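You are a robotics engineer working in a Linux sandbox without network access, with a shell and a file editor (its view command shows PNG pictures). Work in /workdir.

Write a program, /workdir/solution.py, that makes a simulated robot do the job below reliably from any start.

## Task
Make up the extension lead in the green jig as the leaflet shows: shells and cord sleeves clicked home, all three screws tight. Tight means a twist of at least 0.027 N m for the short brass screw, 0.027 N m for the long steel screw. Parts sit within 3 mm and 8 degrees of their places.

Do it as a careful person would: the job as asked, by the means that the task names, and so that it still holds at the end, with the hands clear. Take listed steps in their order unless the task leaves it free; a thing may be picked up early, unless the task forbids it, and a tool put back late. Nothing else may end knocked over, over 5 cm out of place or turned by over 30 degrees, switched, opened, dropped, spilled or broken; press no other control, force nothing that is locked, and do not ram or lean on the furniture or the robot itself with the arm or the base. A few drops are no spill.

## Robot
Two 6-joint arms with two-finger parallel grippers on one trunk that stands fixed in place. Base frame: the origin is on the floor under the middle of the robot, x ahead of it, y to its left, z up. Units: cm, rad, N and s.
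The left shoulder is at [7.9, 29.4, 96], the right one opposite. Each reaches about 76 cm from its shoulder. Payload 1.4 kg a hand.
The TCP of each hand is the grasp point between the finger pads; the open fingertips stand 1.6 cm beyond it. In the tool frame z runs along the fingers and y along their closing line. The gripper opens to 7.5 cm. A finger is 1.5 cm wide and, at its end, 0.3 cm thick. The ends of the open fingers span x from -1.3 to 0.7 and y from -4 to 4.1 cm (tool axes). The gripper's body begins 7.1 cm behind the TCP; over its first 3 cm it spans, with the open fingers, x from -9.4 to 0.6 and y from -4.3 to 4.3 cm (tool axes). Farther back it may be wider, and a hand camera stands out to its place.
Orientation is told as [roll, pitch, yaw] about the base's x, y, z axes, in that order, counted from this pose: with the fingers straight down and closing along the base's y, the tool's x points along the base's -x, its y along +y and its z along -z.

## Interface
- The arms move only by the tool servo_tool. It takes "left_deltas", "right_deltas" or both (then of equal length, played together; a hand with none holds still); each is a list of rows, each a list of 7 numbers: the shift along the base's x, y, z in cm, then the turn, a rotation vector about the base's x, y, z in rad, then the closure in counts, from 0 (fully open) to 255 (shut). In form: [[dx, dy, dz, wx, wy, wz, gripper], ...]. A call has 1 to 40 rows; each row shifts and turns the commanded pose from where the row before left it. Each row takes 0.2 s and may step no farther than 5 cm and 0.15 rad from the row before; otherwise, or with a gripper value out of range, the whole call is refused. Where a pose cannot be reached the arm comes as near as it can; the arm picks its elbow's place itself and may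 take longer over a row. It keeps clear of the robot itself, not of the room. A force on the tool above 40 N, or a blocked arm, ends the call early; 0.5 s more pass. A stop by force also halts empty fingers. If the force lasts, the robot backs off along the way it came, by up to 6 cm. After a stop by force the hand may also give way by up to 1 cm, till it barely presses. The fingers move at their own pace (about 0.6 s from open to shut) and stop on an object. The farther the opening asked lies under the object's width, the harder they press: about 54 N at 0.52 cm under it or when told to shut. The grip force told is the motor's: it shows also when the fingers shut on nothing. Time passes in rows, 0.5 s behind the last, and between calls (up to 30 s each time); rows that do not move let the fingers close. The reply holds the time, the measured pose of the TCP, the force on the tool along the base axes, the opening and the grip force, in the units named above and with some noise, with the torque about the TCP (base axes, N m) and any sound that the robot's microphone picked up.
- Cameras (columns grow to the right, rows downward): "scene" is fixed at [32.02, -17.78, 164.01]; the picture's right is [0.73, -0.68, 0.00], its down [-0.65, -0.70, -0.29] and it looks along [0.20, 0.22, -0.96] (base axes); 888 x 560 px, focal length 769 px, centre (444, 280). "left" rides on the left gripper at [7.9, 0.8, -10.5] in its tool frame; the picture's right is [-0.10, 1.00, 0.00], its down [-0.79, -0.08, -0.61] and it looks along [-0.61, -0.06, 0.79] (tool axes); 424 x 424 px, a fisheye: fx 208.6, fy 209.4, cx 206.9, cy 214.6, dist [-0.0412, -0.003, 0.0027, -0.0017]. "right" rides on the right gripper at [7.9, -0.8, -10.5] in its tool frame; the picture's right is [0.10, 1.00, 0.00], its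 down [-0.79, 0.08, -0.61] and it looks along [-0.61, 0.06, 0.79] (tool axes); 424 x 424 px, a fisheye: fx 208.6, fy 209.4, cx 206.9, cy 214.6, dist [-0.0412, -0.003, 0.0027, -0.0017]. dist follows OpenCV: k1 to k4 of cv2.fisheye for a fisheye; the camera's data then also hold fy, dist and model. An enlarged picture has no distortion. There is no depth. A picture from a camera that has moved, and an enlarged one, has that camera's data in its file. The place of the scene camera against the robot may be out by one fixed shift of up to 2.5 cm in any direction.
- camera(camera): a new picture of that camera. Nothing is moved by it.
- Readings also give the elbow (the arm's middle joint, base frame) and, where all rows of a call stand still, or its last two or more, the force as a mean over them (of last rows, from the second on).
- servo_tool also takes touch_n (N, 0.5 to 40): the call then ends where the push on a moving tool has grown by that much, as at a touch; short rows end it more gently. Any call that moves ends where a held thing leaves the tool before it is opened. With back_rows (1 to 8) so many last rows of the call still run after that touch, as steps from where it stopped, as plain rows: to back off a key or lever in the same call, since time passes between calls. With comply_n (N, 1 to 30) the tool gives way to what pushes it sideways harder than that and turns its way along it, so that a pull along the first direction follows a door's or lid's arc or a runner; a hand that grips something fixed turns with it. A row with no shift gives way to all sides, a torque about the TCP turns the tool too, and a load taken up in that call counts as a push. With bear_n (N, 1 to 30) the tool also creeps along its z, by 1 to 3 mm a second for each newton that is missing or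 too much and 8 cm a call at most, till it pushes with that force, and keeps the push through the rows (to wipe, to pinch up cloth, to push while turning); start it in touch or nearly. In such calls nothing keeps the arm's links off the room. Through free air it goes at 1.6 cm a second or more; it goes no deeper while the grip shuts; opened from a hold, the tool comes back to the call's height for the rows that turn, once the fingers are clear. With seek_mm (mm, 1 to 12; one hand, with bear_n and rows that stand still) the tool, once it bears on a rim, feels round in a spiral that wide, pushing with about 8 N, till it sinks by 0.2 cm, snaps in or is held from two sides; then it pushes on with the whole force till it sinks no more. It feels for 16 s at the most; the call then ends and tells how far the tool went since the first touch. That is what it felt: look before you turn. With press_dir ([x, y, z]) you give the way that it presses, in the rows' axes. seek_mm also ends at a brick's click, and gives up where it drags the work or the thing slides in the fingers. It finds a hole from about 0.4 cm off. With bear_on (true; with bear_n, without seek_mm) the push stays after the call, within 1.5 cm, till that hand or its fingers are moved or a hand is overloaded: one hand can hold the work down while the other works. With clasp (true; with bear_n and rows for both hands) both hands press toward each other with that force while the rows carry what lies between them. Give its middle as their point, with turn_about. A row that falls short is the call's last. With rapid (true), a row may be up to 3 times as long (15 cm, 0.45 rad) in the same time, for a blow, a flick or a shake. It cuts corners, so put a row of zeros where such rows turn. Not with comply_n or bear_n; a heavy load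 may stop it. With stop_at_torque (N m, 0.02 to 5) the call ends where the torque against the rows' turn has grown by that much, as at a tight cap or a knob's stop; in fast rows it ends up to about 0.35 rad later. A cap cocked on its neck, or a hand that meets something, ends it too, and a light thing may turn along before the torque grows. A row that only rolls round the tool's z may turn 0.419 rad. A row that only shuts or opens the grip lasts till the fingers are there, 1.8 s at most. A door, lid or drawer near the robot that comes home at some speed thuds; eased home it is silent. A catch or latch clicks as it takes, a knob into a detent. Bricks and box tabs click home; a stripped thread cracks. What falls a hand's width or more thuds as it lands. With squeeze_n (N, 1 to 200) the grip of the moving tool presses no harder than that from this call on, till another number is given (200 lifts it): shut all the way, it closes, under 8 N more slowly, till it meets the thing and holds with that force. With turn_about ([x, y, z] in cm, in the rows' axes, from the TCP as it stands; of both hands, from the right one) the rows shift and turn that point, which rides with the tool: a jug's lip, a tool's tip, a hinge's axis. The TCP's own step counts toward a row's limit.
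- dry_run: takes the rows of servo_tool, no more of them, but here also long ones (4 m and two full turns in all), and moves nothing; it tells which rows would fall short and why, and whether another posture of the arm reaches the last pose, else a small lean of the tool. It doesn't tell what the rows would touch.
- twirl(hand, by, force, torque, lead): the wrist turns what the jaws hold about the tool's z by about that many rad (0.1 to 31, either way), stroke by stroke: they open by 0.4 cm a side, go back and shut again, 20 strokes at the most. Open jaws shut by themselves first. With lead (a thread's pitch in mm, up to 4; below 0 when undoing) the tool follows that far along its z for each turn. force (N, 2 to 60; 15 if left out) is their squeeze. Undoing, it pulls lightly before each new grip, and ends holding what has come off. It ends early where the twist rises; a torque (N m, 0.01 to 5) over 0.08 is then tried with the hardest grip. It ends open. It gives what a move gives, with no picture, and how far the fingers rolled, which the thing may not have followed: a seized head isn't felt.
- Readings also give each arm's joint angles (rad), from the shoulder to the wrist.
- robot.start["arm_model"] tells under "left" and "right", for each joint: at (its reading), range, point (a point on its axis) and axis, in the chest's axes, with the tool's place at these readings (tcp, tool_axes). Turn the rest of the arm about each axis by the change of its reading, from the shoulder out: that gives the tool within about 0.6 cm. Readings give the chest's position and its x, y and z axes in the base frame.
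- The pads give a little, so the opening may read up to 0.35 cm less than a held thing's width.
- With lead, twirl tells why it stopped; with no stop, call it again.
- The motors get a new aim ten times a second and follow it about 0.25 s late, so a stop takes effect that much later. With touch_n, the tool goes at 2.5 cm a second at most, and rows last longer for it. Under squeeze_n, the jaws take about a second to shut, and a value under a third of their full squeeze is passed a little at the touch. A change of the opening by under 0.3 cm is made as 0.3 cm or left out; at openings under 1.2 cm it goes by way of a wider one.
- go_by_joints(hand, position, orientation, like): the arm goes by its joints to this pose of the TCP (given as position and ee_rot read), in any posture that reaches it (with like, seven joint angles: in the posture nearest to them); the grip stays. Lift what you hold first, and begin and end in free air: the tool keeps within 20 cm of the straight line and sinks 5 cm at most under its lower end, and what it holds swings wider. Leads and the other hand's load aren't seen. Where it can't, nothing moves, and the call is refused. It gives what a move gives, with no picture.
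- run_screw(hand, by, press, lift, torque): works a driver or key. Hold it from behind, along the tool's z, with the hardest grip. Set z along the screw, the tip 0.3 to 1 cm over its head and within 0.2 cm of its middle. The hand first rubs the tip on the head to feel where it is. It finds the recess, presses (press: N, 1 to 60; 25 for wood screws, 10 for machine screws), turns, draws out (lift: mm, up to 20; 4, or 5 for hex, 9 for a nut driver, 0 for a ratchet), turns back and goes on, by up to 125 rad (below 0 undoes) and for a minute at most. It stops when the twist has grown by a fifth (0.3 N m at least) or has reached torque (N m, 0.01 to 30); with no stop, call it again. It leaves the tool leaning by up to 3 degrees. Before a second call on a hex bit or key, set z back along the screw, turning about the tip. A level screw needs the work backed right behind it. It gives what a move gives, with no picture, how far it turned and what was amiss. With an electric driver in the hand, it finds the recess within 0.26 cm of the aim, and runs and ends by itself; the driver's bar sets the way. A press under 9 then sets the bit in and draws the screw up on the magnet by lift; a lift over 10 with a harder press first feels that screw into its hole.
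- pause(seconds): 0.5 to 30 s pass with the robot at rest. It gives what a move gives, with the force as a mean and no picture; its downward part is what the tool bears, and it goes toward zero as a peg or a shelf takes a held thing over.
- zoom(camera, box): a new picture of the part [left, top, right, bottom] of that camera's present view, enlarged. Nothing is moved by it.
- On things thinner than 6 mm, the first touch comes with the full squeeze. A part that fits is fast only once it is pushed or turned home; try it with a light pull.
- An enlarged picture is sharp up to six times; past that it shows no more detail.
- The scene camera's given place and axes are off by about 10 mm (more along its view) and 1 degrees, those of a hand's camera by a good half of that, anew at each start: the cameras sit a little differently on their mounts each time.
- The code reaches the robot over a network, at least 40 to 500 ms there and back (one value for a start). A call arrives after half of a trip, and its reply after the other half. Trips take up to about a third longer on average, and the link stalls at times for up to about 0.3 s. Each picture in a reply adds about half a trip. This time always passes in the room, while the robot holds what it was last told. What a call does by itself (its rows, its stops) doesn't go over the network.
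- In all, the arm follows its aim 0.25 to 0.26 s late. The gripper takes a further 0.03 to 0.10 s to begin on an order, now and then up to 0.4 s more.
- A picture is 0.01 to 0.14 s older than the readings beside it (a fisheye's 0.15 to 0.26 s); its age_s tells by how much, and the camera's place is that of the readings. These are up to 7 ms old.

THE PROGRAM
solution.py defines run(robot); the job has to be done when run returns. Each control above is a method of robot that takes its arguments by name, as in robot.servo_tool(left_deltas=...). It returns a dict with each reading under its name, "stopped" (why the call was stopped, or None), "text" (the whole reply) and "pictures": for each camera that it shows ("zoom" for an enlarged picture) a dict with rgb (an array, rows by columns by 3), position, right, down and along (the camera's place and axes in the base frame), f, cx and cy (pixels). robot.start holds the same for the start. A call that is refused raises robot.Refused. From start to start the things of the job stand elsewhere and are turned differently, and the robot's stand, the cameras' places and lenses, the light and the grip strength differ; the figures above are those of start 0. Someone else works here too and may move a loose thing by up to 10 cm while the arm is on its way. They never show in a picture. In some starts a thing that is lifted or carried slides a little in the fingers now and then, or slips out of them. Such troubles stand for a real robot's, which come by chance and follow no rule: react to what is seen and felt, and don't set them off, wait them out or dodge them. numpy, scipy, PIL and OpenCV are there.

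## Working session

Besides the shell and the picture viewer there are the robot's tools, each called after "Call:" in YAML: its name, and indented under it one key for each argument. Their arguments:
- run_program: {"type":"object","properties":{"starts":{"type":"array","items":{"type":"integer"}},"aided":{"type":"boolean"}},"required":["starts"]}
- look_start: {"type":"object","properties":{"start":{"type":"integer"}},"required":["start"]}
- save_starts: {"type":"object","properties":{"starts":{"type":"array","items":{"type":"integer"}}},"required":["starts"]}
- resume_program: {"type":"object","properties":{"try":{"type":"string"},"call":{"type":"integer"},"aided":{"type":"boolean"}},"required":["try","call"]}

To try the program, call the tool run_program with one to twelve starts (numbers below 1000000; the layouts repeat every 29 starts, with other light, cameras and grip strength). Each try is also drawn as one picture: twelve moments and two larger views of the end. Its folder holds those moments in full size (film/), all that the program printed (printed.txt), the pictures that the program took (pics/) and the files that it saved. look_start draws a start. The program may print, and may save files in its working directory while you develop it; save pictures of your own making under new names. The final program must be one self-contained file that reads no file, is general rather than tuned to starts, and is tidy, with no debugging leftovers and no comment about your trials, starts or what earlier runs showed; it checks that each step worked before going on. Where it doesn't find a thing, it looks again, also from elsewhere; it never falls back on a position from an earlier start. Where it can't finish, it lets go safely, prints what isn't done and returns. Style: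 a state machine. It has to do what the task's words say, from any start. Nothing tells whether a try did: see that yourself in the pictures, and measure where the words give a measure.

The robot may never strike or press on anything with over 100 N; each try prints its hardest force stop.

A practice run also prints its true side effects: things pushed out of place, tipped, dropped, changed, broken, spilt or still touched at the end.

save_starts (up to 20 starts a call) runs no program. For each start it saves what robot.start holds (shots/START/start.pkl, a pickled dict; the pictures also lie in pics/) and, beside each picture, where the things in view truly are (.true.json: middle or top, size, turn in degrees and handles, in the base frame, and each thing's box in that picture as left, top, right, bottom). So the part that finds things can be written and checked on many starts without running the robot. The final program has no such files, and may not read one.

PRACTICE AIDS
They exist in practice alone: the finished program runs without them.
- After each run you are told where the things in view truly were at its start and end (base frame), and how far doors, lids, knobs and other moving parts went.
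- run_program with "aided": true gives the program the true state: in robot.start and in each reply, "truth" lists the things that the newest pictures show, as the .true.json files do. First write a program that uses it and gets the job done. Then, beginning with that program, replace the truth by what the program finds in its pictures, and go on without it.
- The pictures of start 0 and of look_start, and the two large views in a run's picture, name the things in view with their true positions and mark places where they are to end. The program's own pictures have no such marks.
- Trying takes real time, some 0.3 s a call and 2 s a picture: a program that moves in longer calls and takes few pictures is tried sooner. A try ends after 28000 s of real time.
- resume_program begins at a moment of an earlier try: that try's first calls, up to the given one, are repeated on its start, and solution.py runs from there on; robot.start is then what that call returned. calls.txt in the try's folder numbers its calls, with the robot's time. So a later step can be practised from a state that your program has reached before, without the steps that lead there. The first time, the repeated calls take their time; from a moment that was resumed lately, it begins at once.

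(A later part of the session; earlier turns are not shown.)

```bash
cd /workdir/src; cat parts.py hand.py arm.py
```

```text
from fit import *

# ---------------------------------------------------------------- the things of the job
# Board and jig axes: x toward the cord ends, y away from the robot, z up from the board's top.


def mirrored(*pieces):
    return [p * (1, s, 1) for p in pieces for s in (1, -1)]


def rounded(x0, x1, y0, y1, z0, z1, k):
    return np.vstack([box(x0, x1, y0 + k, y1 - k, z0 + k, z1 - k), box(x0 + k, x1 - k, y0, y1, z0 + k, z1 - k),
                      box(x0 + k, x1 - k, y0 + k, y1 - k, z0, z1)])


def wire(points, radius):
    pieces, a = [], np.arange(12) * np.pi / 6
    for p, q in zip(np.array(points[:-1]), np.array(points[1:])):
        t = unit(np.r_[q - p, 0])
        rim = radius * (np.outer(np.cos(a), (-t[1], t[0], 0)) + np.outer(np.sin(a), (0, 0, 1)))
        pieces.append(np.vstack([np.r_[p, 0] - 0.02 * t + rim, np.r_[q, 0] + 0.02 * t + rim]))
    return pieces


JIG_TOP, JIG_SEAT, BLOCK_Y, PLUG_X, PLUG_Y = 1.4, 1.55, -2.6, 2.2, 3.2
BLOCK_SEAM, PLUG_SEAM = 0.9, 0.7
BLOCK_SCREWS, PLUG_SCREW, RAIL_X, POLE_Y = (-1.9, 0.9), -0.46, -0.5, 0.95
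DRIVER_STAND = np.array([-28.8, 6.3, 4.25])
TABLE_Z = -1.0


def jig_pieces():
    def pin(x, y, top):
        return lathe([(JIG_TOP - 0.05, 0.197), (top - 0.31, 0.197), (top, 0.065)], x, y, 16)
    pieces = [rounded(-7.5, 7.5, -6.2, 6.2, 0.2, JIG_TOP, 0.11), box(-1.29, -0.95, 1.91, 4.49, 1.3, 1.9)]
    for s in (1, -1):
        pieces += [pin(x, BLOCK_Y + s * y, 2.8) for x, y in ((4.1, 2.1), (-4.1, 2.1), (5.05, 1.2), (-5.05, 1.2))]
        pieces += [pin(x, PLUG_Y + s * y, 2.6) for x, y in ((0.65, 1.65), (3.65, 1.2), (4.3, 0.75))]
    return pieces


def board_pieces():
    pieces = [box(-31.95, 37.95, -10.68, 10.65, TABLE_Z, 0),
              lathe([(-0.05, 1.4), (DRIVER_STAND[2], 1.4)], *DRIVER_STAND[:2], 24),
              box(-13.4, -13.0, -0.7, 2.3, -0.05, 0.6), box(-10.2, -9.8, -0.7, 2.3, -0.05, 0.6),
              box(-13.4, -9.5, 6.1, 7.9, -0.05, 0.6), box(-24.35, -16.65, 5.8, 8.6, -0.05, 0.6)]
    pieces += [lathe([(-0.05, 0.7), (0.9, 0.7)], -28.8, y, 16) for y in (-1.0, -4.5, -8.0)]
    for y in (-5.0, -8.5):
        for x in (-23.3, -17.7):
            pieces += [box(x - 0.4, x + 0.4, y - 0.59, y + 0.59, -0.05, 0.75)]
            pieces += [box(x - 0.4, x + 0.4, y + s * 0.29, y + s * 0.59, 0.7, 1.05) for s in (1, -1)]
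    for y in (-4.5, -8.0):
        pieces += [box(-12.8, -12.4, y - 0.39, y + 0.39, -0.05, 1.05), box(-10.9, -10.1, y - 0.39, y + 0.39, -0.05, 0.75)]
    for y in (3.2, -2.6):
        pieces += [box(14.8, 16.6, y - 0.5, y + 0.5, -0.05, 0.6), box(13.75, 14.15, y - 0.25, y + 0.25, -0.05, 0.95)]
    return pieces


def block_lower():
    h = BLOCK_SEAM
    pieces = [box(-4.79, 4.79, -1.83, 1.83, 0, 0.2), box(-4.79, -4.6, -1.83, 1.83, 0, h), box(4.09, 4.79, -1.83, 1.83, 0, 0.69)]
    pieces += mirrored(box(-4.79, 4.79, 1.63, 1.83, 0, h), box(4.09, 4.79, 0.3, 1.83, 0, h))
    pieces += [lathe([(0.15, 0.38), (0.89, 0.38)], x, 0, 16) for x in BLOCK_SCREWS]
    tab = ((0.28, 0.15), (0.43, 0.15), (0.43, 0.73), (0.4, 0.73), (0.28, 0.52))
    stop = ((3.75, 0.15), (3.93, 0.15), (3.93, 0.54), (3.88, 0.54), (3.75, 0.41))
    for s in (1, -1):
        pieces += mirrored(*[np.array([(x + d, POLE_Y + s * y, z) for d in (-0.3, 0.3) for y, z in tab]) for x in (-2.9, 1.9)])
        pieces += mirrored(np.array([(RAIL_X + s * x, POLE_Y + d, z) for d in (-0.25, 0.25) for x, z in stop]))
    return Solid(pieces, 0.1, [ring(x, 0, 0.89, 0.23, 12) for x in BLOCK_SCREWS])


def block_upper():
    a, b, h, k = 4.8, 1.85, 1.13, 0.11
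    body = np.vstack([box(-a, a, k - b, b - k, 0, h - k), box(k - a, a - k, -b, b, 0, h - k), box(k - a, a - k, k - b, b - k, 0, h)])
    holes = [ring(x, 0, h, 0.32, 16) for x in BLOCK_SCREWS]
    holes += [ring(RAIL_X + x, y, h, 0.246, 16) for x in (-2.8, 0, 2.8) for y in (POLE_Y, -POLE_Y)]
    return Solid([body], 0.1, holes)


PLUG_OUTLINE = ((-1.85, 1.43), (-1.68, 1.43), (-1.5, 1.37), (0.14, 1.37), (0.49, 1.28), (0.84, 0.98), (1.15, 0.86),
                (1.45, 0.86), (1.73, 0.96), (1.85, 0.96))


def plug_slab(height):
    return [prism([(x, s * y) for x, y in PLUG_OUTLINE[a:b] for s in (1, -1)], 0, height)
            for a, b in ((0, 3), (2, 6), (5, 7), (6, 8), (7, 10))]


def plug_lower():
    h = 0.68
    pieces = plug_slab(0.15)
    for (x0, y0), (x1, y1) in zip(PLUG_OUTLINE[:-1], PLUG_OUTLINE[1:]):
        pieces += mirrored(prism([(x0, y0), (x1, y1), (x1, y1 - 0.14), (x0, y0 - 0.14)], 0, h))
    pieces += [box(-1.85, -1.66, -0.74, 0.74, 0, h), box(-1.85, -1.66, -1.35, 1.35, 0, 0.49), box(1.16, 1.52, -0.8, 0.8, 0, 0.5),
               box(1.67, 1.85, -0.88, 0.88, 0, 0.5), lathe([(0.05, 0.38), (h, 0.38)], PLUG_SCREW, 0, 16)]
    pieces += mirrored(box(-1.85, -1.66, 1.17, 1.38, 0, h), box(-1.75, -0.76, 0.56, 0.66, 0, h), box(-0.75, -0.67, 0.65, 1.3, 0, 0.48),
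                       box(1.16, 1.52, 0.3, 0.8, 0, h), box(1.67, 1.85, 0.3, 0.88, 0, h))
    return Solid(pieces, 0.07, [ring(PLUG_SCREW, 0, h, 0.16, 12)])


def sleeve(bends, end):
    lead = [(-1.05, 0.1)] + bends
    return Solid([rounded(0, 1.8, -0.44, 0.44, -0.45, 0.45, 0.04), box(-1.07, 0.1, -0.25, 0.25, -0.1, 0.14)]
                 + mirrored(*wire(lead, 0.1), *wire([bends[-1], (end, POLE_Y)], 0.06)), 0.07)


def prong():
    pin = lathe([(-1.35, 0.1), (-1.2, 0.2), (0.68, 0.2)], 0.15, 0, 16)[:, ::-1]
    foot = np.vstack([box(0.63, 1.35, -0.25, 0.25, -0.25, -0.02), box(0.7, 1.28, -0.18, 0.18, -0.35, -0.02)])
    return Solid([pin, box(0.63, 0.97, -0.24, 0.24, -0.05, 0.35), foot], 0.05)


def rail():
    strip = np.vstack([box(-3.7, 3.7, -0.24, 0.24, -0.43, -0.27), box(-3.6, 3.6, -0.14, 0.14, -0.55, -0.27)])
    clips = mirrored(*[box(x - 0.4, x + 0.4, 0.16, 0.21, -0.3, 0.56) for x in (-2.8, 0, 2.8)])
    return Solid([strip, box(-3.18, 3.18, -0.03, 0.03, -0.3, 0.33)] + clips, 0.08)


def screw(length):
    """Its origin is the top of the head, and z points from the tip to the head."""
    return Solid([lathe([(-0.255, 0.272), (0, 0.272)], sides=16),
                  lathe([(-length, 0.04), (0.17 - length, 0.145), (-0.1, 0.145)], sides=12)], 0.04)


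def driver():
    """Its origin is the middle of the blade's edge."""
    return Solid([lathe([(0.9, 0.19), (6.4, 0.19)], sides=12), lathe([(6.18, 0.8), (6.4, 1.02), (7.42, 0.82)], sides=24),
                  lathe([(7.42, 0.82), (8.27, 1.03), (13.0, 1.04), (13.4, 0.62)], sides=24)], 0.15)


SOLIDS = {
    "jig": Solid(jig_pieces(), 0.12),
    "board": Solid(board_pieces(), 0.12, [ring(-28.8, y, 0.9, 0.19, 12) for y in (-1.0, -4.5, -8.0)]),
    "cream lower shell": block_lower(),
    "cream upper shell": block_upper(),
    "white lower shell": plug_lower(),
    "white upper shell": Solid(plug_slab(0.66), 0.07, [ring(PLUG_SCREW, 0, 0.68, 0.295, 16)]),
    "black sleeve": sleeve([(-1.24, 0.25), (-1.38, 0.86), (-1.53, POLE_Y), (-1.7, POLE_Y)], -2.11),
    "white sleeve": sleeve([(-1.36, 0.24), (-1.94, 0.82), (-2.29, POLE_Y), (-2.73, POLE_Y)], -3.13),
    "prong": prong(),
    "rail": rail(),
    "steel screw": screw(1.8),
    "brass screw": screw(1.4),
    "screwdriver": driver(),
}
from parts import *

# ---------------------------------------------------------------- the hand, in tool axes

TIP_Z, EDGE_X, OPEN = 1.6, 0.7, 7.5


def finger_pieces():
    """The finger on the +y side, with the inner face of its tip at y = 0."""
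    def section(z, back, outer):
        inner = 0.046 * (TIP_Z - z)
        return [(EDGE_X, inner + 0.05, z), (EDGE_X - 0.05, inner, z), (EDGE_X, outer - 0.05, z), (EDGE_X - 0.05, outer, z),
                (back, inner, z), (back, outer * (1 if z > 0 else 0.85), z)]
    end = [(x, y, TIP_Z) for x in (0.54, -0.45) for y in (0.025, 0.277)]
    levels = [section(*s) for s in ((1.46, -0.6, 0.327), (-1.16, -3.05, 0.79), (-3.1, -4.68, 1.6), (-4.6, -6.85, 2.23), (-5.9, -9.6, 2.4))]
    return [np.array(end + levels[0] + levels[1])] + [np.array(a + b) for a, b in zip(levels[1:-1], levels[2:])]


def finger(sign):
    pieces = [p * (1, sign, 1) for p in finger_pieces()]
    solid = Solid(pieces[:2], 0.12, plain=pieces[2:] + [box(-9.6, 0.8, 0, sign * 2.4, -7.1, -5.3)])
    solid.sharp[:] = False
    return solid


def palm(side):
    y = 0.8 * SIDES[side]
    return Solid([], plain=[box(-9.6, 0.8, -4.3, 4.3, -9.0, -6.2), lathe([(-26, 3.0), (-9, 3.0)], -TCP_OFFSET, 0, 8),
                            box(-9.4, -7, -1.5, 1.5, -11, -9), box(-2, 8.5, y - 0.5, y + 0.5, -12.7, -11.7)])


def camera_mount(side):
    s = SIDES[side]
    return camera_pose(dict(position=(7.9, 0.8 * s, -10.5), right=(-0.1 * s, 1, 0), down=(-0.79, -0.08 * s, -0.61),
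                            along=(-0.61, -0.06 * s, 0.79)))


FINGERS = {sign: finger(sign) for sign in (1, -1)}
CAMERA_HOUSING = Solid([], plain=[box(-1.2, 1.2, -1.2, 1.2, -2.6, -0.2)])
from hand import *

# ---------------------------------------------------------------- one arm

STIFFNESS = np.array([80.0, 80.0, 80.0, 11.0, 11.0, 11.0])
JOINT_OFFSET = np.radians([1.0, 1.0, 1.0, 2.0, 2.3, 3.0])
TOOL_OFFSET = np.array([0.15, 0.15, 0.15, 0.006, 0.006, 0.0])
JOINT_SLOP = np.radians([0.09, 0.07, 0.09, 0.14, 0.14, 0.18])
PARKED = np.array([0.0, 0.0, 1.9, 1.0, 0.0, 0.0])
FISHEYE_F, FISHEYE_K1 = 209.0, -0.043


class Stuck(Exception):
    """A step could not be done as it was meant."""


def between(A, B, t):
    return pose(rot(t * rotvec(B[:3, :3] @ A[:3, :3].T)) @ A[:3, :3], A[:3, 3] + t * (B[:3, 3] - A[:3, 3]))


def raised(T, z):
    return shift(0, 0, z) @ T


class Arm:
    """Keeps the command, the readings and a filter's estimate of where the hand truly is.

    The filter's state is the place of the arm's base on the board, that of the hand on the wrist,
    a fixed offset of each joint, and a slop of each joint that is forgotten as the arm moves.
    """

    def __init__(self, robot, side):
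        self.robot, self.side = robot, side
        self.command = self.read = read_pose(side, robot.start)
        self.q = inverse(side, self.read)
        picture = robot.start["pictures"][side]
        self.told_mount = inv(self.read) @ camera_pose(picture)
        self.lens = (picture["f"], np.array([picture["cx"], picture["cy"]]))
        self.base, self.tool, self.errors = np.eye(4), np.eye(4), np.zeros(12)
        self.P = np.diag(np.r_[np.zeros(6), TOOL_OFFSET, JOINT_OFFSET, JOINT_SLOP] ** 2)
        self.hand = Body(self.read, palm(side))
        self.camera = Body(self.told_mount, None, self.hand)
        self.housing = Body(np.eye(4), CAMERA_HOUSING, self.camera)
        self.fingers = [Body(np.eye(4), FINGERS[sign], self.hand) for sign in (1, -1)]
        self.opening, self.squeeze, self.held = OPEN, None, None
        self.take(robot.start)

    @property
    def bodies(self):
        return [self.hand, self.housing] + self.fingers

    @property
    def T(self):
        return self.hand.T

    def solids(self, T, opening=None, loaded=False):
        """The hand's solids, and with it its load's, each with its pose if the hand is at T."""
        half = (self.width if opening is None else opening) / 2
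        found = [(T @ shift(0, sign * half, 0), FINGERS[sign]) for sign in (1, -1)]
        found += [(T, self.hand.solid), (T @ self.camera.T, CAMERA_HOUSING)]
        return found + ([(T @ self.held.T, self.held.solid)] if loaded and self.held is not None else [])

    # ---- estimate

    def take(self, reply):
        self.width, self.grip_force = reply[self.side + "_grip_width"], reply[self.side + "_grip_force"]
        force = reply.get(self.side + "_mean force", reply[self.side + "_ft_force"])
        self.force = self.base[:3, :3] @ force
        self.torque = self.base[:3, :3] @ reply[self.side + "_torque"]
        for body, sign in zip(self.fingers, (1, -1)):
            body.T = shift(0, sign * self.width / 2, 0)
        self.moved_to(read_pose(self.side, reply))

    def moved_to(self, read):
        q = inverse(self.side, read)
        q = self.q if q is None else q
        step = np.abs(q - self.q)
        kept = np.r_[np.ones(18), np.exp(-step.max() / 0.25 - 0.15 * np.minimum(step / 0.004, 1))]
        self.errors[6:] *= kept[18:]
        self.P = self.P * np.outer(kept, kept) + np.diag(np.r_[np.zeros(18), JOINT_SLOP ** 2 * (1 - kept[18:] ** 2)])
        self.read, self.q = read, q
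        self.predict()

    def predict(self):
        q = self.q + self.errors[:6] + self.errors[6:]
        T = forward(self.side, q) @ self.tool
        joints = adjoint(pose(T[:3, :3].T)) @ jacobian(self.side, q, T[:3, 3])
        self.rates = np.hstack([adjoint(inv(T)), np.eye(6), joints, joints])
        self.hand.T = self.predicted = self.base @ T
        self.hand.cov = self.predicted_cov = self.rates @ self.P @ self.rates.T + 1e-9 * np.eye(6)

    def learn(self):
        """Take over into the filter what a fit has made of the hand's pose."""
        gain = self.P @ self.rates.T @ np.linalg.inv(self.predicted_cov)
        fitted = self.hand.T
        self.P = self.P - gain @ (self.predicted_cov - self.hand.cov) @ gain.T
        for _ in range(2):
            change = gain @ twist(inv(self.predicted) @ fitted)
            self.base, self.tool = self.base @ motion(change[:6]), self.tool @ motion(change[6:12])
            self.errors = self.errors + change[12:]
            self.predict()

    def move_fingers(self, change):
        """The fingers lie by this change (tool axes) from where the camera was thought to have them."""
        self.tool, self.camera.T = self.tool @ change, inv(change) @ self.camera.T
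        self.predict()

    def joints_for(self, T):
        """The joint readings at which the hand would be at T, or None."""
        q = inverse(self.side, inv(self.base) @ T @ inv(self.tool))
        return None if q is None else q - self.errors[:6] - self.errors[6:]

    def pose_at(self, q):
        return self.base @ forward(self.side, q + self.errors[:6] + self.errors[6:]) @ self.tool

    # ---- pictures

    def picture(self, point, radius):
        """An enlarged picture of a ball of that radius round the point."""
        p = apply(inv(self.camera.world), point)
        off = np.arctan2(np.hypot(p[0], p[1]), p[2])
        f, centre = self.lens
        middle = centre + f * off * (1 + FISHEYE_K1 * off ** 2) * p[:2] / max(np.hypot(p[0], p[1]), 1e-6)
        half = int(np.clip(f * np.arctan(radius / np.linalg.norm(p)), 35, 150))
        u, v = (int(c) for c in np.clip(middle, 25 + half, 399 - half))
        picture = self.robot.zoom(camera=self.side, box=[u - half, v - half, u + half, v + half])["pictures"]["zoom"]
        self.moved_to(camera_pose(picture) @ inv(self.told_mount))
        lens = Body(np.eye(4), None, self.camera).doubt((0.01, 0.01, 0.005 * np.linalg.norm(p), 0.001, 0.001, 0.001))
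        return Shot(picture, lens)

    def links(self, q):
        """Points along the middle of the arm, from the elbow to the palm, in the robot's own frame."""
        T, points, _ = chain(self.side, q)
        knots = [points[2], points[3], points[4], apply(T, (-TCP_OFFSET, 0, -9))]
        return np.vstack([np.linspace(a, b, 5) for a, b in zip(knots[:-1], knots[1:])])

    # ---- motion

    def row(self, T):
        """The row that takes the command to T, as nearly as its rounded numbers can."""
        step = np.round(T[:3, 3] - self.command[:3, 3], 2)
        turn = np.round(rotvec(T[:3, :3] @ self.command[:3, :3].T), 3)
        self.command = pose(rot(turn) @ self.command[:3, :3], self.command[:3, 3] + step)
        return [float(v) for v in (*step, *turn, 255 * (1 - self.opening / OPEN))]

    def send(self, commands, **options):
        """Play commanded poses (base frame), one a row; None stands still. Tells why it was stopped, if it was."""
        if self.squeeze is not None:
            options["squeeze_n"], self.squeeze = self.squeeze, None
        for k in range(0, len(commands), 40):
            rows = [self.row(self.command if T is None else T) for T in commands[k:k + 40]]
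            self.reply = self.robot.servo_tool(**{self.side + "_deltas": rows}, **options)
            self.take(self.reply)
            if self.reply["stopped"]:
                self.command = self.read
                return self.reply["stopped"]
        return None

    def follow(self, postures, speed=1.0):
        """Go through joint postures, easing in and out."""
        start = inverse(self.side, self.command)
        knots = np.array([self.q if start is None else start] + list(postures))
        fine = np.vstack([np.linspace(a, b, 12, endpoint=False) for a, b in zip(knots[:-1], knots[1:])] + [knots[-1:]])
        poses = [forward(self.side, q) for q in fine]
        steps = [twist(inv(A) @ B) for A, B in zip(poses[:-1], poses[1:])]
        elbow = np.abs(np.diff(fine[:, 2])) / np.clip(0.2 * (fine[1:, 2] - FORE_BEND), 0.03, 0.16)
        cost = np.r_[0, np.cumsum([max(np.linalg.norm(s[:3]) / 2.6, np.linalg.norm(s[3:]) / 0.105, e, 1e-6) for s, e in zip(steps, elbow)])]
        count = int(cost[-1] / speed) + 4
        pace = np.minimum(np.minimum(np.arange(count) + 1, count - np.arange(count)), 3)
        times = np.cumsum(pace) / pace.sum() * cost[-1]
        path = np.array([np.interp(times, cost, column) for column in fine.T]).T
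        return self.send([forward(self.side, q) for q in path] + [None] * 2)

    def glide(self, change, step=0.25, rest=1, **options):
        """Move the command in a straight line by a change of pose told on the board."""
        end = inv(self.base) @ change @ self.base @ self.command
        s = twist(inv(self.command) @ end)
        count = int(max(np.linalg.norm(s[:3]) / step, np.linalg.norm(s[3:]) / min(0.1, step / 8))) + 1
        return self.send([between(self.command, end, (k + 1) / count) for k in range(count)] + [None] * rest, **options)

    def miss(self, T, point):
        """How far the hand's point (tool axes) and its turn are from where the pose T has them."""
        return apply(T, point) - apply(self.T, point), rotvec(T[:3, :3] @ self.T[:3, :3].T)

    def nudge(self, offset, turn=(0, 0, 0), point=(0, 0, TIP_Z), **options):
        pivot = apply(self.T, point)
        return self.glide(pose(rot(turn), pivot + offset) @ pose(None, -pivot), **options)

    def settle(self, T, point=(0, 0, TIP_Z), within=(0.04, 0.04, 0.08), angle=0.012, tries=8):
        """Correct by the readings till the point is that near (board axes) to where T has it."""
        for k in range(tries + 1):
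            offset, turn = self.miss(T, point)
            if (np.abs(offset) < within).all() and np.linalg.norm(turn) < angle:
                return True
            if k < tries:
                gain = 0.9 if np.linalg.norm(offset) > 0.25 else 0.65
                self.nudge(gain * offset, 0.7 * turn, point, step=0.3)
        return False

    def lower(self, T, point=(0, 0, TIP_Z), within=0.07, step=0.3):
        """Go down to T in short steps, keeping the point over its place; tells how far above it the hand stays."""
        idle = 0.0
        for _ in range(24):
            offset, turn = self.miss(T, point)
            if offset[2] > -0.06 or idle > 1.3:
                break
            sink = min(0.03 - offset[2] + 0.5 * idle, step) * np.clip(2.2 - np.linalg.norm(offset[:2]) / within, 0.15, 1)
            self.nudge(np.r_[0.65 * offset[:2], -sink], 0.6 * turn, point, step=0.2)
            sunk = self.miss(T, point)[0][2] - offset[2]
            idle = max(0, idle + sink - 2 * max(sunk, 0))
        return -self.miss(T, point)[0][2]

    def grip(self, opening, squeeze=None):
        self.opening, self.squeeze = float(np.clip(opening, 0, OPEN)), squeeze
        self.send([None] * 2)

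    def give(self, force, point):
        """By how much each soft joint has to be led on for the hand's point to press with that force (board axes)."""
        J = jacobian(self.side, self.q, apply(self.read, point))[:3]
        return J.T @ (self.base[:3, :3].T @ force) / 100 / STIFFNESS

    def lead(self, change, count=8, rest=1, **options):
        """Move the command evenly by a change of the joint angles."""
        start = inverse(self.side, self.command)
        start = self.q if start is None else start
        path = [forward(self.side, start + change * (k + 1) / count) for k in range(count)]
        return self.send(path + [None] * rest, **options)
```

```bash
cd /workdir/src; cat grips.py cell.py search.py
```

```text
from arm import *

# ---------------------------------------------------------------- ways to hold each part

FINGER_OUTLINE = np.array([(EDGE_X, -1.0), (EDGE_X, 1.46), (0.54, TIP_Z), (-0.45, TIP_Z), (-0.95, 1.08)])
PITCHES, STEEP = np.radians([0, -12, 12, -24, 24, -34, 34]), np.radians([-24, -32, -40, -46])


class Grip:
    """The hand's pose on a part, the part's width there, and how awkward the grip is."""

    def __init__(self, T, width, cost=0.0):
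        self.T, self.width, self.cost = T, width, cost


def pad_point(pitch, depth):
    """The middle of the finger's pad (tool axes) at that height over the finger's lowest corner."""
    down, side = np.array([-np.sin(pitch), np.cos(pitch)]), np.array([np.cos(pitch), np.sin(pitch)])
    rim = np.vstack([np.linspace(a, b, 40) for a, b in zip(FINGER_OUTLINE[:-1], FINGER_OUTLINE[1:])])
    level = (rim @ down).max() - depth
    under = rim[rim @ down >= level] @ side
    x, z = level * down + (under.min() + under.max()) / 2 * side
    return np.array([x, 0, z])


def pinches(middles, half, across, downs, depth, cost=0.0, pitches=PITCHES, rolls=(0,)):
    """Grips on a block-shaped place of a part; the fingers reach that deep past the face they come in by."""
    axes = {"x": np.eye(3)[0], "y": np.eye(3)[1], "z": np.eye(3)[2]}
    width = 2 * np.dot(half, axes[across])
    for middle, name, flip, roll, pitch in product(middles, downs.split(), (1, -1), np.radians(rolls), pitches):
        y, z = flip * axes[across], axes[name[1]] * (1 if name[0] == "+" else -1)
        reach = max(depth, 0.3 + width / 2 * abs(np.sin(roll))) if roll else depth
        point = middle + z * (0.55 * reach - abs(np.dot(half, z)))
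        R = np.c_[np.cross(y, z), y, z] @ rx(roll) @ ry(pitch)
        yield Grip(pose(R, point - R @ pad_point(pitch, 0.45 * reach)), width, cost + 1.5 * (pitch - 0.1) ** 2 + 9 * abs(roll))


def shell_grips(xs, half, depth):
    middles = [(x, 0, half[2]) for x in xs]
    return [*pinches(middles, half, "y", "-z", depth, rolls=(0, -4, 4, -8, 8, -13, 13)), *pinches(middles, half, "y", "+z", depth, 0.5),
            *pinches(middles, half, "z", "-y +y", 0.9, 0.5)]


def screw_grips():
    return list(pinches([(0, 0, -0.15)], (0.27, 0.27, 0.13), "y", "-x", 0.46, 0, np.radians([0, -12, 12, -24, 24, 33, -33, -41, -48])))


def prong_grips():
    pin, block = [(-0.35, 0, 0.15), (-0.6, 0, 0.15)], [(1.0, 0, 0.0)]
    return [*pinches(pin, (0.6, 0.2, 0.2), "y", "-z +z", 0.34), *pinches(block, (0.35, 0.25, 0.35), "y", "-z +z", 0.52, 0.3),
            *pinches(block, (0.35, 0.25, 0.35), "z", "-y +y", 0.38, 0.3)]


def rail_grips():
    clips, half = [(x, 0, 0.0) for x in (0, -2.8, 2.8)], (0.4, 0.21, 0.555)
    grips = [*pinches(clips, half, "y", "-z +z", 0.4), *pinches(clips, half, "z", "-y +y", 0.33)]
    for grip in grips:
        grip.cost += 0.15 * abs(grip.T[0, 3])
    return grips


def sleeve_grips():
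    half = (0.6, 0.44, 0.45)
    return [*pinches([(0.9, 0, 0), (1.25, 0, 0)], half, "y", "-z", 0.62), *pinches([(1.25, 0, 0)], half, "y", "+z", 0.62, 0.5),
            *pinches([(1.25, 0, 0)], half, "z", "-y +y", 0.62, 0.5)]


GRIPS = {
    "cream lower shell": [*shell_grips((0, -2.4, 2.4), (0.6, 1.83, 0.45), 0.62),
                          *pinches([(x, 0, 0.45) for x in BLOCK_SCREWS], (0.38, 0.38, 0.45), "x", "-z", 0.5, 0.5, STEEP)],
    "cream upper shell": shell_grips((0, -2.4, 2.4), (0.6, 1.85, 0.565), 0.75),
    "white lower shell": [*shell_grips((-0.55, -0.25), (0.6, 1.37, 0.34), 0.48),
                          *pinches([(PLUG_SCREW, 0, 0.34)], (0.38, 0.38, 0.34), "x", "-z", 0.38, 0.5, STEEP)],
    "white upper shell": shell_grips((-0.55, -0.25), (0.6, 1.37, 0.34), 0.5),
    "black sleeve": sleeve_grips(), "white sleeve": sleeve_grips(), "prong": prong_grips(), "rail": rail_grips(),
    "steel screw": screw_grips(), "brass screw": screw_grips(),
}
from grips import *

# ---------------------------------------------------------------- the work place as the robot knows it

HOMES = {
    "cream lower shell": shift(-20.5, 7.2, 0.6), "white lower shell": shift(-11.5, 7.0, 0.6),
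    "white upper shell": shift(-11.5, 0.8, 0.6), "black sleeve": shift(14.8, -2.6, 1.05),
    "white sleeve": shift(14.8, 3.2, 1.05), "screwdriver": shift(*DRIVER_STAND[:2], 0.0),
}
ROOM = Solid([], plain=[box(-70, 60, -30, 12.5, -8, TABLE_Z), box(-70, 60, 12.5, 40, -8, 11)])
ROOM.outline = ROOM.outline[np.abs(ROOM.outline[:, 1] - 12.5) < 0.01]
JIG_SLAB = Solid([], plain=[box(-7.5, 7.5, -6.2, 6.2, 0, JIG_SEAT)])
UP = np.array([0, 0, 1.0])


class Part(Body):
    def __init__(self, kind, T):
        super().__init__(T, SOLIDS[kind])
        self.kind = kind


def cheapest(options, judge):
    """Judge the (lower bound, item) options in their order, till none can beat the best (cost, result)."""
    best = (np.inf, None)
    for bound, item in sorted(options, key=lambda option: option[0]):
        if bound >= best[0] - 0.15:
            break
        best = min(best, judge(item) or best, key=lambda result: result[0])
    return best


def gap(movers, things, reach=0.5):
    """The least distance, up to the reach, between solids at given poses and the things."""
    least = reach
    for thing in things:
        back, B = inv(thing.world), thing.solid
        for T, A in movers:
            T = back @ T
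            middle = apply(T, A.middle)
            if np.linalg.norm(middle - np.clip(middle, B.low, B.high)) < A.radius + least:
                least = B.nearest(apply(T, A.outline), least)
                least = A.nearest(apply(inv(T), B.outline), least)
                if least < 0:
                    return least
    return least


def jig_guess(shot):
    """The pose that the jig has if it is the largest green patch, level and facing the robot; or None."""
    r, g, b = np.moveaxis(shot.image, 2, 0)
    mask = ((g > 1.12 * r + 2) & (g > 0.88 * b) & (g < 170)).astype(np.uint8)
    mask = cv2.morphologyEx(mask, cv2.MORPH_OPEN, np.ones((5, 5), np.uint8))
    outlines = cv2.findContours(mask, cv2.RETR_EXTERNAL, cv2.CHAIN_APPROX_NONE)[0]
    if not outlines:
        return None
    rays, eye = shot.rays(max(outlines, key=cv2.contourArea)[:, 0]), shot.camera.world[:3, 3]
    if len(rays) < 50 or rays[:, 2].max() > -0.05:
        return None
    middle, (a, b), angle = cv2.minAreaRect((100 * rays[:, :2] / -rays[:, 2:]).astype(np.float32))
    drop = 100 * (15.0 + 12.4) / (a + b)
    yaw = wrap(np.radians(angle + (90 if a < b else 0)) + np.pi / 2, np.pi) - np.pi / 2
    return pose(rz(yaw), np.r_[eye[:2] + np.array(middle) * drop / 100, eye[2] - drop - JIG_TOP])


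class Cell:
    """The arms and all known bodies; every pose is told in the board's frame."""

    def __init__(self, robot):
        self.robot = robot
        self.arms = {side: Arm(robot, side) for side in SIDES}
        self.board, self.jig = Part("board", np.eye(4)), Part("jig", np.eye(4))
        self.room, self.jig_slab = Body(np.eye(4), ROOM), Body(np.eye(4), JIG_SLAB, self.jig)
        self.parts = []

    def other(self, arm):
        return self.arms["left" if arm.side == "right" else "right"]

    @property
    def things(self):
        return [self.board, self.jig] + self.parts

    @property
    def screens(self):
        return self.things + [body for arm in self.arms.values() for body in arm.bodies]

    def obstacles(self, *but):
        """All that stands or lies about, but these."""
        carried = [arm.held for arm in self.arms.values()]
        return [b for b in self.things + [self.room, self.jig_slab] if b not in but and b not in carried]

    def note(self, *what):
        """A hook for following the program's work."""

    # ---- looking

    def calibrate_camera(self, arm):
        """Find the camera's true place on the hand from its view of the fingers at three openings."""
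        views = []
        for opening in (4.0, 1.2, OPEN):
            arm.grip(opening)
            shot = arm.picture(apply(arm.T, (0, 0, 0.3)), 3.0 + opening / 4)
            fingers = [Body(f.T, f.solid, arm.hand) for f in arm.fingers]
            views.append((shot, fingers, fingers))
        arm.camera.T = arm.told_mount
        arm.camera.doubt((0.4, 0.4, 0.8, 0.009, 0.009, 0.009), anew=True)
        fit = Fit(views, [arm.camera]).search(8).keep()
        self.note("camera", arm, fit)
        return fit.share() > 0.48

    def find_board(self, arm):
        """Find the jig and the board from where the arm is, and place the arm's base by them."""
        guess = jig_guess(arm.picture(apply(arm.camera.world, (0, -6, 20)), 15))
        if guess is not None:
            guess = jig_guess(arm.picture(guess[:3, 3], 14))
        if guess is None:
            return False
        shot, seen, held = arm.picture(apply(guess, (-6, 0, 0)), 22), [self.board, self.jig], arm.T
        arm.hand.T = inv(guess) @ held
        arm.hand.doubt((1.0, 1.0, 1.5, 0.05, 0.05, 0.05), np.eye(4), anew=True)
        arm.hand.doubt((0, 0, 2.0, 0, 0, 0), arm.camera.world)
        fit = Fit([(shot, seen, seen + arm.bodies)], [arm.hand]).search(10)
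        self.note("board", arm, fit)
        seen_at, base = arm.T, arm.T @ inv(held)
        found = fit.share() > 0.48 and base[2, 2] > 0.985
        if found:
            upright = rz(np.arctan2(base[1, 0], base[0, 0]))
            arm.base = pose(upright, -upright @ inv(base)[:3, 3])
            arm.P[:6, :6] = np.diag([3.0, 3.0, 3.0, 0.008, 0.008, 0.1]) ** 2
        arm.predict()
        if found:
            fit = Fit([(shot, seen, seen + arm.bodies)], [arm.hand])
            fit.set(np.linalg.solve(fit.roots[0], twist(inv(arm.T) @ seen_at)))
            fit.solve((2.5, 1.6, 1.0)).keep()
            arm.learn()
        return found

    def fit(self, shots, free=(), search=False):
        """Place the hands and the free bodies by the (arm, picture) pairs."""
        arms = list(dict.fromkeys(arm for arm, _ in shots))
        known = [b for b in self.things if b in free or np.trace(b.cov) < 0.1]
        views = [(shot, known + [f for other in arms if other is not arm for f in other.fingers], self.screens) for arm, shot in shots]
        fit = Fit(views, list(free) + [arm.hand for arm in arms] + [shot.camera for _, shot in shots])
        fit = fit.search() if search else fit.solve((6, 4, 2.5, 1.6, 1.0))
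        if fit.share() < 0.48 and not search:
            fit.undo()
            fit.search()
        fit.arms = arms
        self.note("look", arms[0], fit)
        return fit

    @staticmethod
    def accept(fit):
        fit.keep()
        for arm in fit.arms:
            arm.learn()

    def look(self, arm, point, radius, free=(), search=False):
        """Take a picture, and place the hand and the free bodies by it if it shows them well enough."""
        for _ in range(2):
            fit = self.fit([(arm, arm.picture(point, radius))], free, search)
            if fit.share() > 0.42:
                self.accept(fit)
                return True
            fit.undo()
        return False

    def calibrate_fingers(self, arm):
        """Let the other hand's camera see the fingertips over the jig, to tell how far ahead of their own camera they are."""
        point = np.array([-2.0, -2.6, 4.0])
        poses = [pose(rz(yaw) @ ry(-pitch) @ DOWN, point + (0, 0, TIP_Z)) for pitch in (0.1, 0.4, 0.7) for yaw in (1.57, 1.0, 2.1)]
        T = next(T for T in poses if slack(arm.joints_for(T)) > 0.2)
        arm.grip(2.5)
        self.go(arm, T)
        self.look(arm, point - (0, 0, 2), 7)
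        if self.post_spotter(arm, point, T):
            jaw = Body(np.eye(4), None, arm.hand).doubt((0.03, 0.03, 0.2, 0, 0, 0), arm.camera.world)
            for finger in arm.fingers:
                finger.parent = jaw
            fit = self.fit([(each, each.picture(point - (0, 0, 1), 5)) for each in (self.other(arm), arm)], [jaw], True)
            for finger in arm.fingers:
                finger.parent = arm.hand
            if min(fit.share(finger) for finger in arm.fingers) > 0.3:
                self.accept(fit)
                arm.move_fingers(jaw.T)
            else:
                fit.undo()

    # ---- moving about

    def lifted(self, arm, q, height):
        """A posture with the hand that much higher, drawn in toward the shoulder where it must be."""
        T = raised(forward(arm.side, q), height)
        inward = -rz(q[0])[:, 0]
        for pull in np.arange(0, 12, 0.5):
            higher = inverse(arm.side, shift(*pull * inward) @ T)
            if higher is not None and higher[2] > min(q[2], 0.5):
                return np.clip(higher, Q_LOW + 0.01, Q_HIGH - 0.01)
        return q

    def travel(self, arm, q):
        """Take the arm to a posture, over whatever stands between."""
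        other = self.other(arm)
        things = self.obstacles() + other.bodies + [other.held] * (other.held is not None)

        def room(posture):
            return gap(arm.solids(arm.pose_at(posture), loaded=True), things, 1.5)

        def clear(path):
            for a, b in zip(path[:-1], path[1:]):
                count = int(np.abs(b - a) @ (45, 45, 30, 24, 17, 9) / 1.5) + 1
                for posture in np.linspace(a, b, count + 1)[1:]:
                    tip = arm.pose_at(posture)[:3, 3]
                    need = min(1.5, *(free + 0.35 * np.linalg.norm(tip - end) for free, end in ends))
                    if room(posture) < need - 0.15:
                        return False
            return True

        ends = [(room(posture), arm.pose_at(posture)[:3, 3]) for posture in (arm.q, q)]
        low = min(end[2] for _, end in ends)
        for height in (0, 2, 4.5, 8, 13, 18):
            vias = [self.lifted(arm, posture, low + height - end[2]) if low + height > end[2] else posture
                    for posture, (_, end) in zip((arm.q, q), ends)]
            if clear([arm.q] + vias + [q]):
                break
        self.note("travel", arm.side, height, q)
        if arm.follow(vias + [q]):
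            raise Stuck("the %s arm was stopped on its way" % arm.side)

    def park(self, arm):
        if np.abs(arm.q - PARKED).max() > 0.1:
            self.travel(arm, PARKED)

    def apart(self, arm, q):
        """How far the middle of the arm's links is from the other arm's, in that posture."""
        other = self.other(arm)
        return np.linalg.norm(arm.links(q)[:, None] - other.links(other.q), axis=2).min()

    def go(self, arm, T):
        """Take the hand to a pose, with the other arm out of the way."""
        q, other = arm.joints_for(T), self.other(arm)
        if slack(q) < 0:
            raise Stuck("out of the %s arm's reach" % arm.side)
        way = np.linspace(arm.q, q, 10)
        if any(self.apart(arm, p) < 15 or gap(arm.solids(arm.pose_at(p), loaded=True), other.bodies, 4) < 4 for p in way):
            self.park(other)
        self.travel(arm, q)

    def vantages(self, arm, point, distances, above=0.32):
        """Poses of the hand from which its camera sees the point clear of the fingers, each with the ray."""
        aim = unit(arm.camera.T[:3, :3] @ (0, -above, 1))
        for heading, tilt, distance in product(np.radians(np.arange(0, 360, 20)), np.radians([8, 20, 32, 44, 56, 68]), distances):
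            R = rz(heading) @ ry(np.arctan2(-aim[0], aim[2]) - tilt) @ DOWN
            T = pose(R, point - distance * R @ aim - R @ arm.camera.T[:3, 3])
            q = arm.joints_for(T)
            if slack(q) > 0.08 and q[2] > 0.65:
                yield T, q, R @ aim

    def visible(self, eye, points, solids):
        """The share of the points that none of the (pose, solid) pairs hides."""
        hidden = [solid.hides(apply(inv(T), eye), apply(inv(T), points), 0.1) for T, solid in solids]
        return 1 - np.any(hidden, axis=0).mean() if hidden else 1.0

    def vantage(self, arm, point, distance, unlike=(), above=0.32):
        """The cost and pose of a hand that sees the point from that far, and from other sides than these rays."""
        tall = [(b.world, b.solid) for b in self.parts if b.kind == "screwdriver" and np.linalg.norm(b.middle - point) > 1]
        options = [(np.arccos(-ray[2]) ** 2 + 3 * sum(np.exp((ray @ seen - 1) / 0.12) for seen in unlike)
                    + 0.08 * np.abs(q - arm.q).sum(), T) for T, q, ray in self.vantages(arm, point, [distance], above)]
        for cost, T in sorted(options, key=lambda option: option[0]):
            if (self.visible((T @ arm.camera.T)[:3, 3], point + box(-1, 1, -1, 1, 0, 0), tall) == 1
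                    and gap(arm.solids(T, loaded=True), self.obstacles(), 1.5) >= 1.5):
                return cost, T
        return np.inf, None

    def post_spotter(self, arm, point, T, points=None):
        """Bring the other hand to see the point across the view that this hand has from T; tells if it can."""
        other = self.other(arm)
        if other.held is not None:
            return False
        own = unit(point - (T @ arm.camera.T)[:3, 3])
        points = point + box(-0.6, 0.6, -0.6, 0.6, -0.3, -0.1) if points is None else points
        working = [Body(*pair) for pair in arm.solids(T) + arm.solids(raised(T, 3))]
        tall = [(b.world, b.solid) for b in self.parts if b.kind == "screwdriver" and b is not arm.held]
        links = arm.links(arm.joints_for(T))
        options = list(self.vantages(other, point, (20, 26, 33)))
        here = apply(inv(other.camera.world), point)
        if np.linalg.norm(unit(here)[:2] - (0, -0.3)) < 0.3 and here[2] < 36:
            options.append((other.T, other.q, unit(point - other.camera.world[:3, 3])))

        def judge(option):
            cost, pose_, q = option
            if np.linalg.norm(other.links(q)[:, None] - links, axis=2).min() < 16:
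                return None
            solids = other.solids(pose_, OPEN)
            if gap(solids, self.obstacles(), 2) < 2 or gap(solids, working, 4.5) < 4.5:
                return None
            return cost + 1.5 * (1 - self.visible((pose_ @ other.camera.T)[:3, 3], points, arm.solids(T) + solids[:2] + tall)), q

        costs = [1.5 * (ray @ own) ** 2 + 0.02 * np.linalg.norm(point - (pose_ @ other.camera.T)[:3, 3]) + 0.3 * (q is not other.q)
                 for pose_, q, ray in options]
        cost, q = cheapest([(c, (c, pose_, q)) for c, (pose_, q, _) in zip(costs, options)], judge)
        self.note("spotter", cost)
        if cost > 2.5:
            return False
        if other.opening < OPEN:
            other.grip(OPEN)
        if q is not other.q:
            self.travel(other, q)
        return True
from cell import *

# ---------------------------------------------------------------- getting to know the work place

SEEKING = ((0.55, 0.5, 1.3, 1.1), (0.3, 0.5, 1.3, 1.1), (0.8, 0.5, 1.3, 1.1), (0.55, 0.2, 1.4, 1.1), (0.55, 0.7, 1.0, 1.0),
           (0.1, 0.3, 1.3, 1.0), (0.9, 0.3, 1.3, 1.0))
TILE, TILE_RADIUS = 8.0, 7.3
TILES = np.array([(x, y, 0) for x in np.arange(-52, 29, TILE) for y in np.arange(-18, 15, TILE)])


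class Finder(Cell):
    def register(self, arm):
        """Calibrate the hand's camera and find the board with it."""
        if not any(self.calibrate_camera(arm) for _ in range(2)):
            arm.camera.T = arm.told_mount
            arm.camera.doubt((0.3, 0.3, 0.5, 0.008, 0.008, 0.008), anew=True)
        for turn, *rest in SEEKING:
            arm.follow([np.array([-SIDES[arm.side] * turn - 0.1 * (arm.side == "left"), *rest, 0, 0])])
            if self.find_board(arm):
                return
        raise Stuck("the %s camera does not find the jig" % arm.side)

    def learn_arm(self, arm, points):
        """Look at places on the board from several sides, so that the filter learns the arm's offsets."""
        rays = []
        for point in np.array(points, float):
            far = not rays
            _, T = self.vantage(arm, point, 26 if far else 21, rays)
            if T is not None:
                self.go(arm, T)
                rays.append(unit(point - arm.camera.world[:3, 3]))
                self.look(arm, point, 13 if far else 9, search=True)

    def still(self, arm, point, radius):
        """A picture that keeps its place when the hand moves on, with what of the hands could stand in its way."""
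        shot = arm.picture(point, radius)
        shot.camera.attach(None)
        shot.camera.doubt((0.06, 0.06, 0.08, 0.002, 0.002, 0.002))
        shot.hands = [Body(b.world, b.solid) for each in self.arms.values() for b in each.bodies if b is not arm.housing]
        return shot

    def scan(self, tiles):
        """A picture from above of each of these places."""
        shots, left = [], list(tiles)
        while left:
            first = min(left, key=lambda tile: tile[0])
            middle = np.mean([tile for tile in left if np.abs(tile - first).max() < 2.1 * TILE and tile[0] < first[0] + 1.1 * TILE], axis=0)
            views = [(*self.vantage(arm, point, distance, above=0.5), arm) for arm in self.arms.values() if arm.held is None
                     for point, distance in ((middle, 29), (first, 24))]
            views = [(cost + k % 2, T, arm) for k, (cost, T, arm) in enumerate(views) if T is not None]
            if not views:
                left = [tile for tile in left if tile is not first]
                continue
            _, T, arm = min(views, key=lambda view: view[0])
            arm.grip(OPEN)
            self.go(arm, T)
            self.look(arm, np.clip(middle, (-27, -4, 0), (27, 4, 0)), 14)
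            eye, rest = arm.camera.world[:3, 3], []
            hands = [(b.world, b.solid) for b in arm.fingers + self.other(arm).bodies]
            for tile in left:
                p = unit(apply(inv(arm.camera.world), tile))
                good = p[2] > 0.78 and unit(eye - tile)[2] > 0.8 and self.visible(eye, tile + box(-4.5, 4.5, -4.5, 4.5, 0, 0), hands) == 1
                if good or tile is first:
                    shots.append((tile, self.still(arm, tile, TILE_RADIUS)))
                else:
                    rest.append(tile)
            left = rest
        return shots
```

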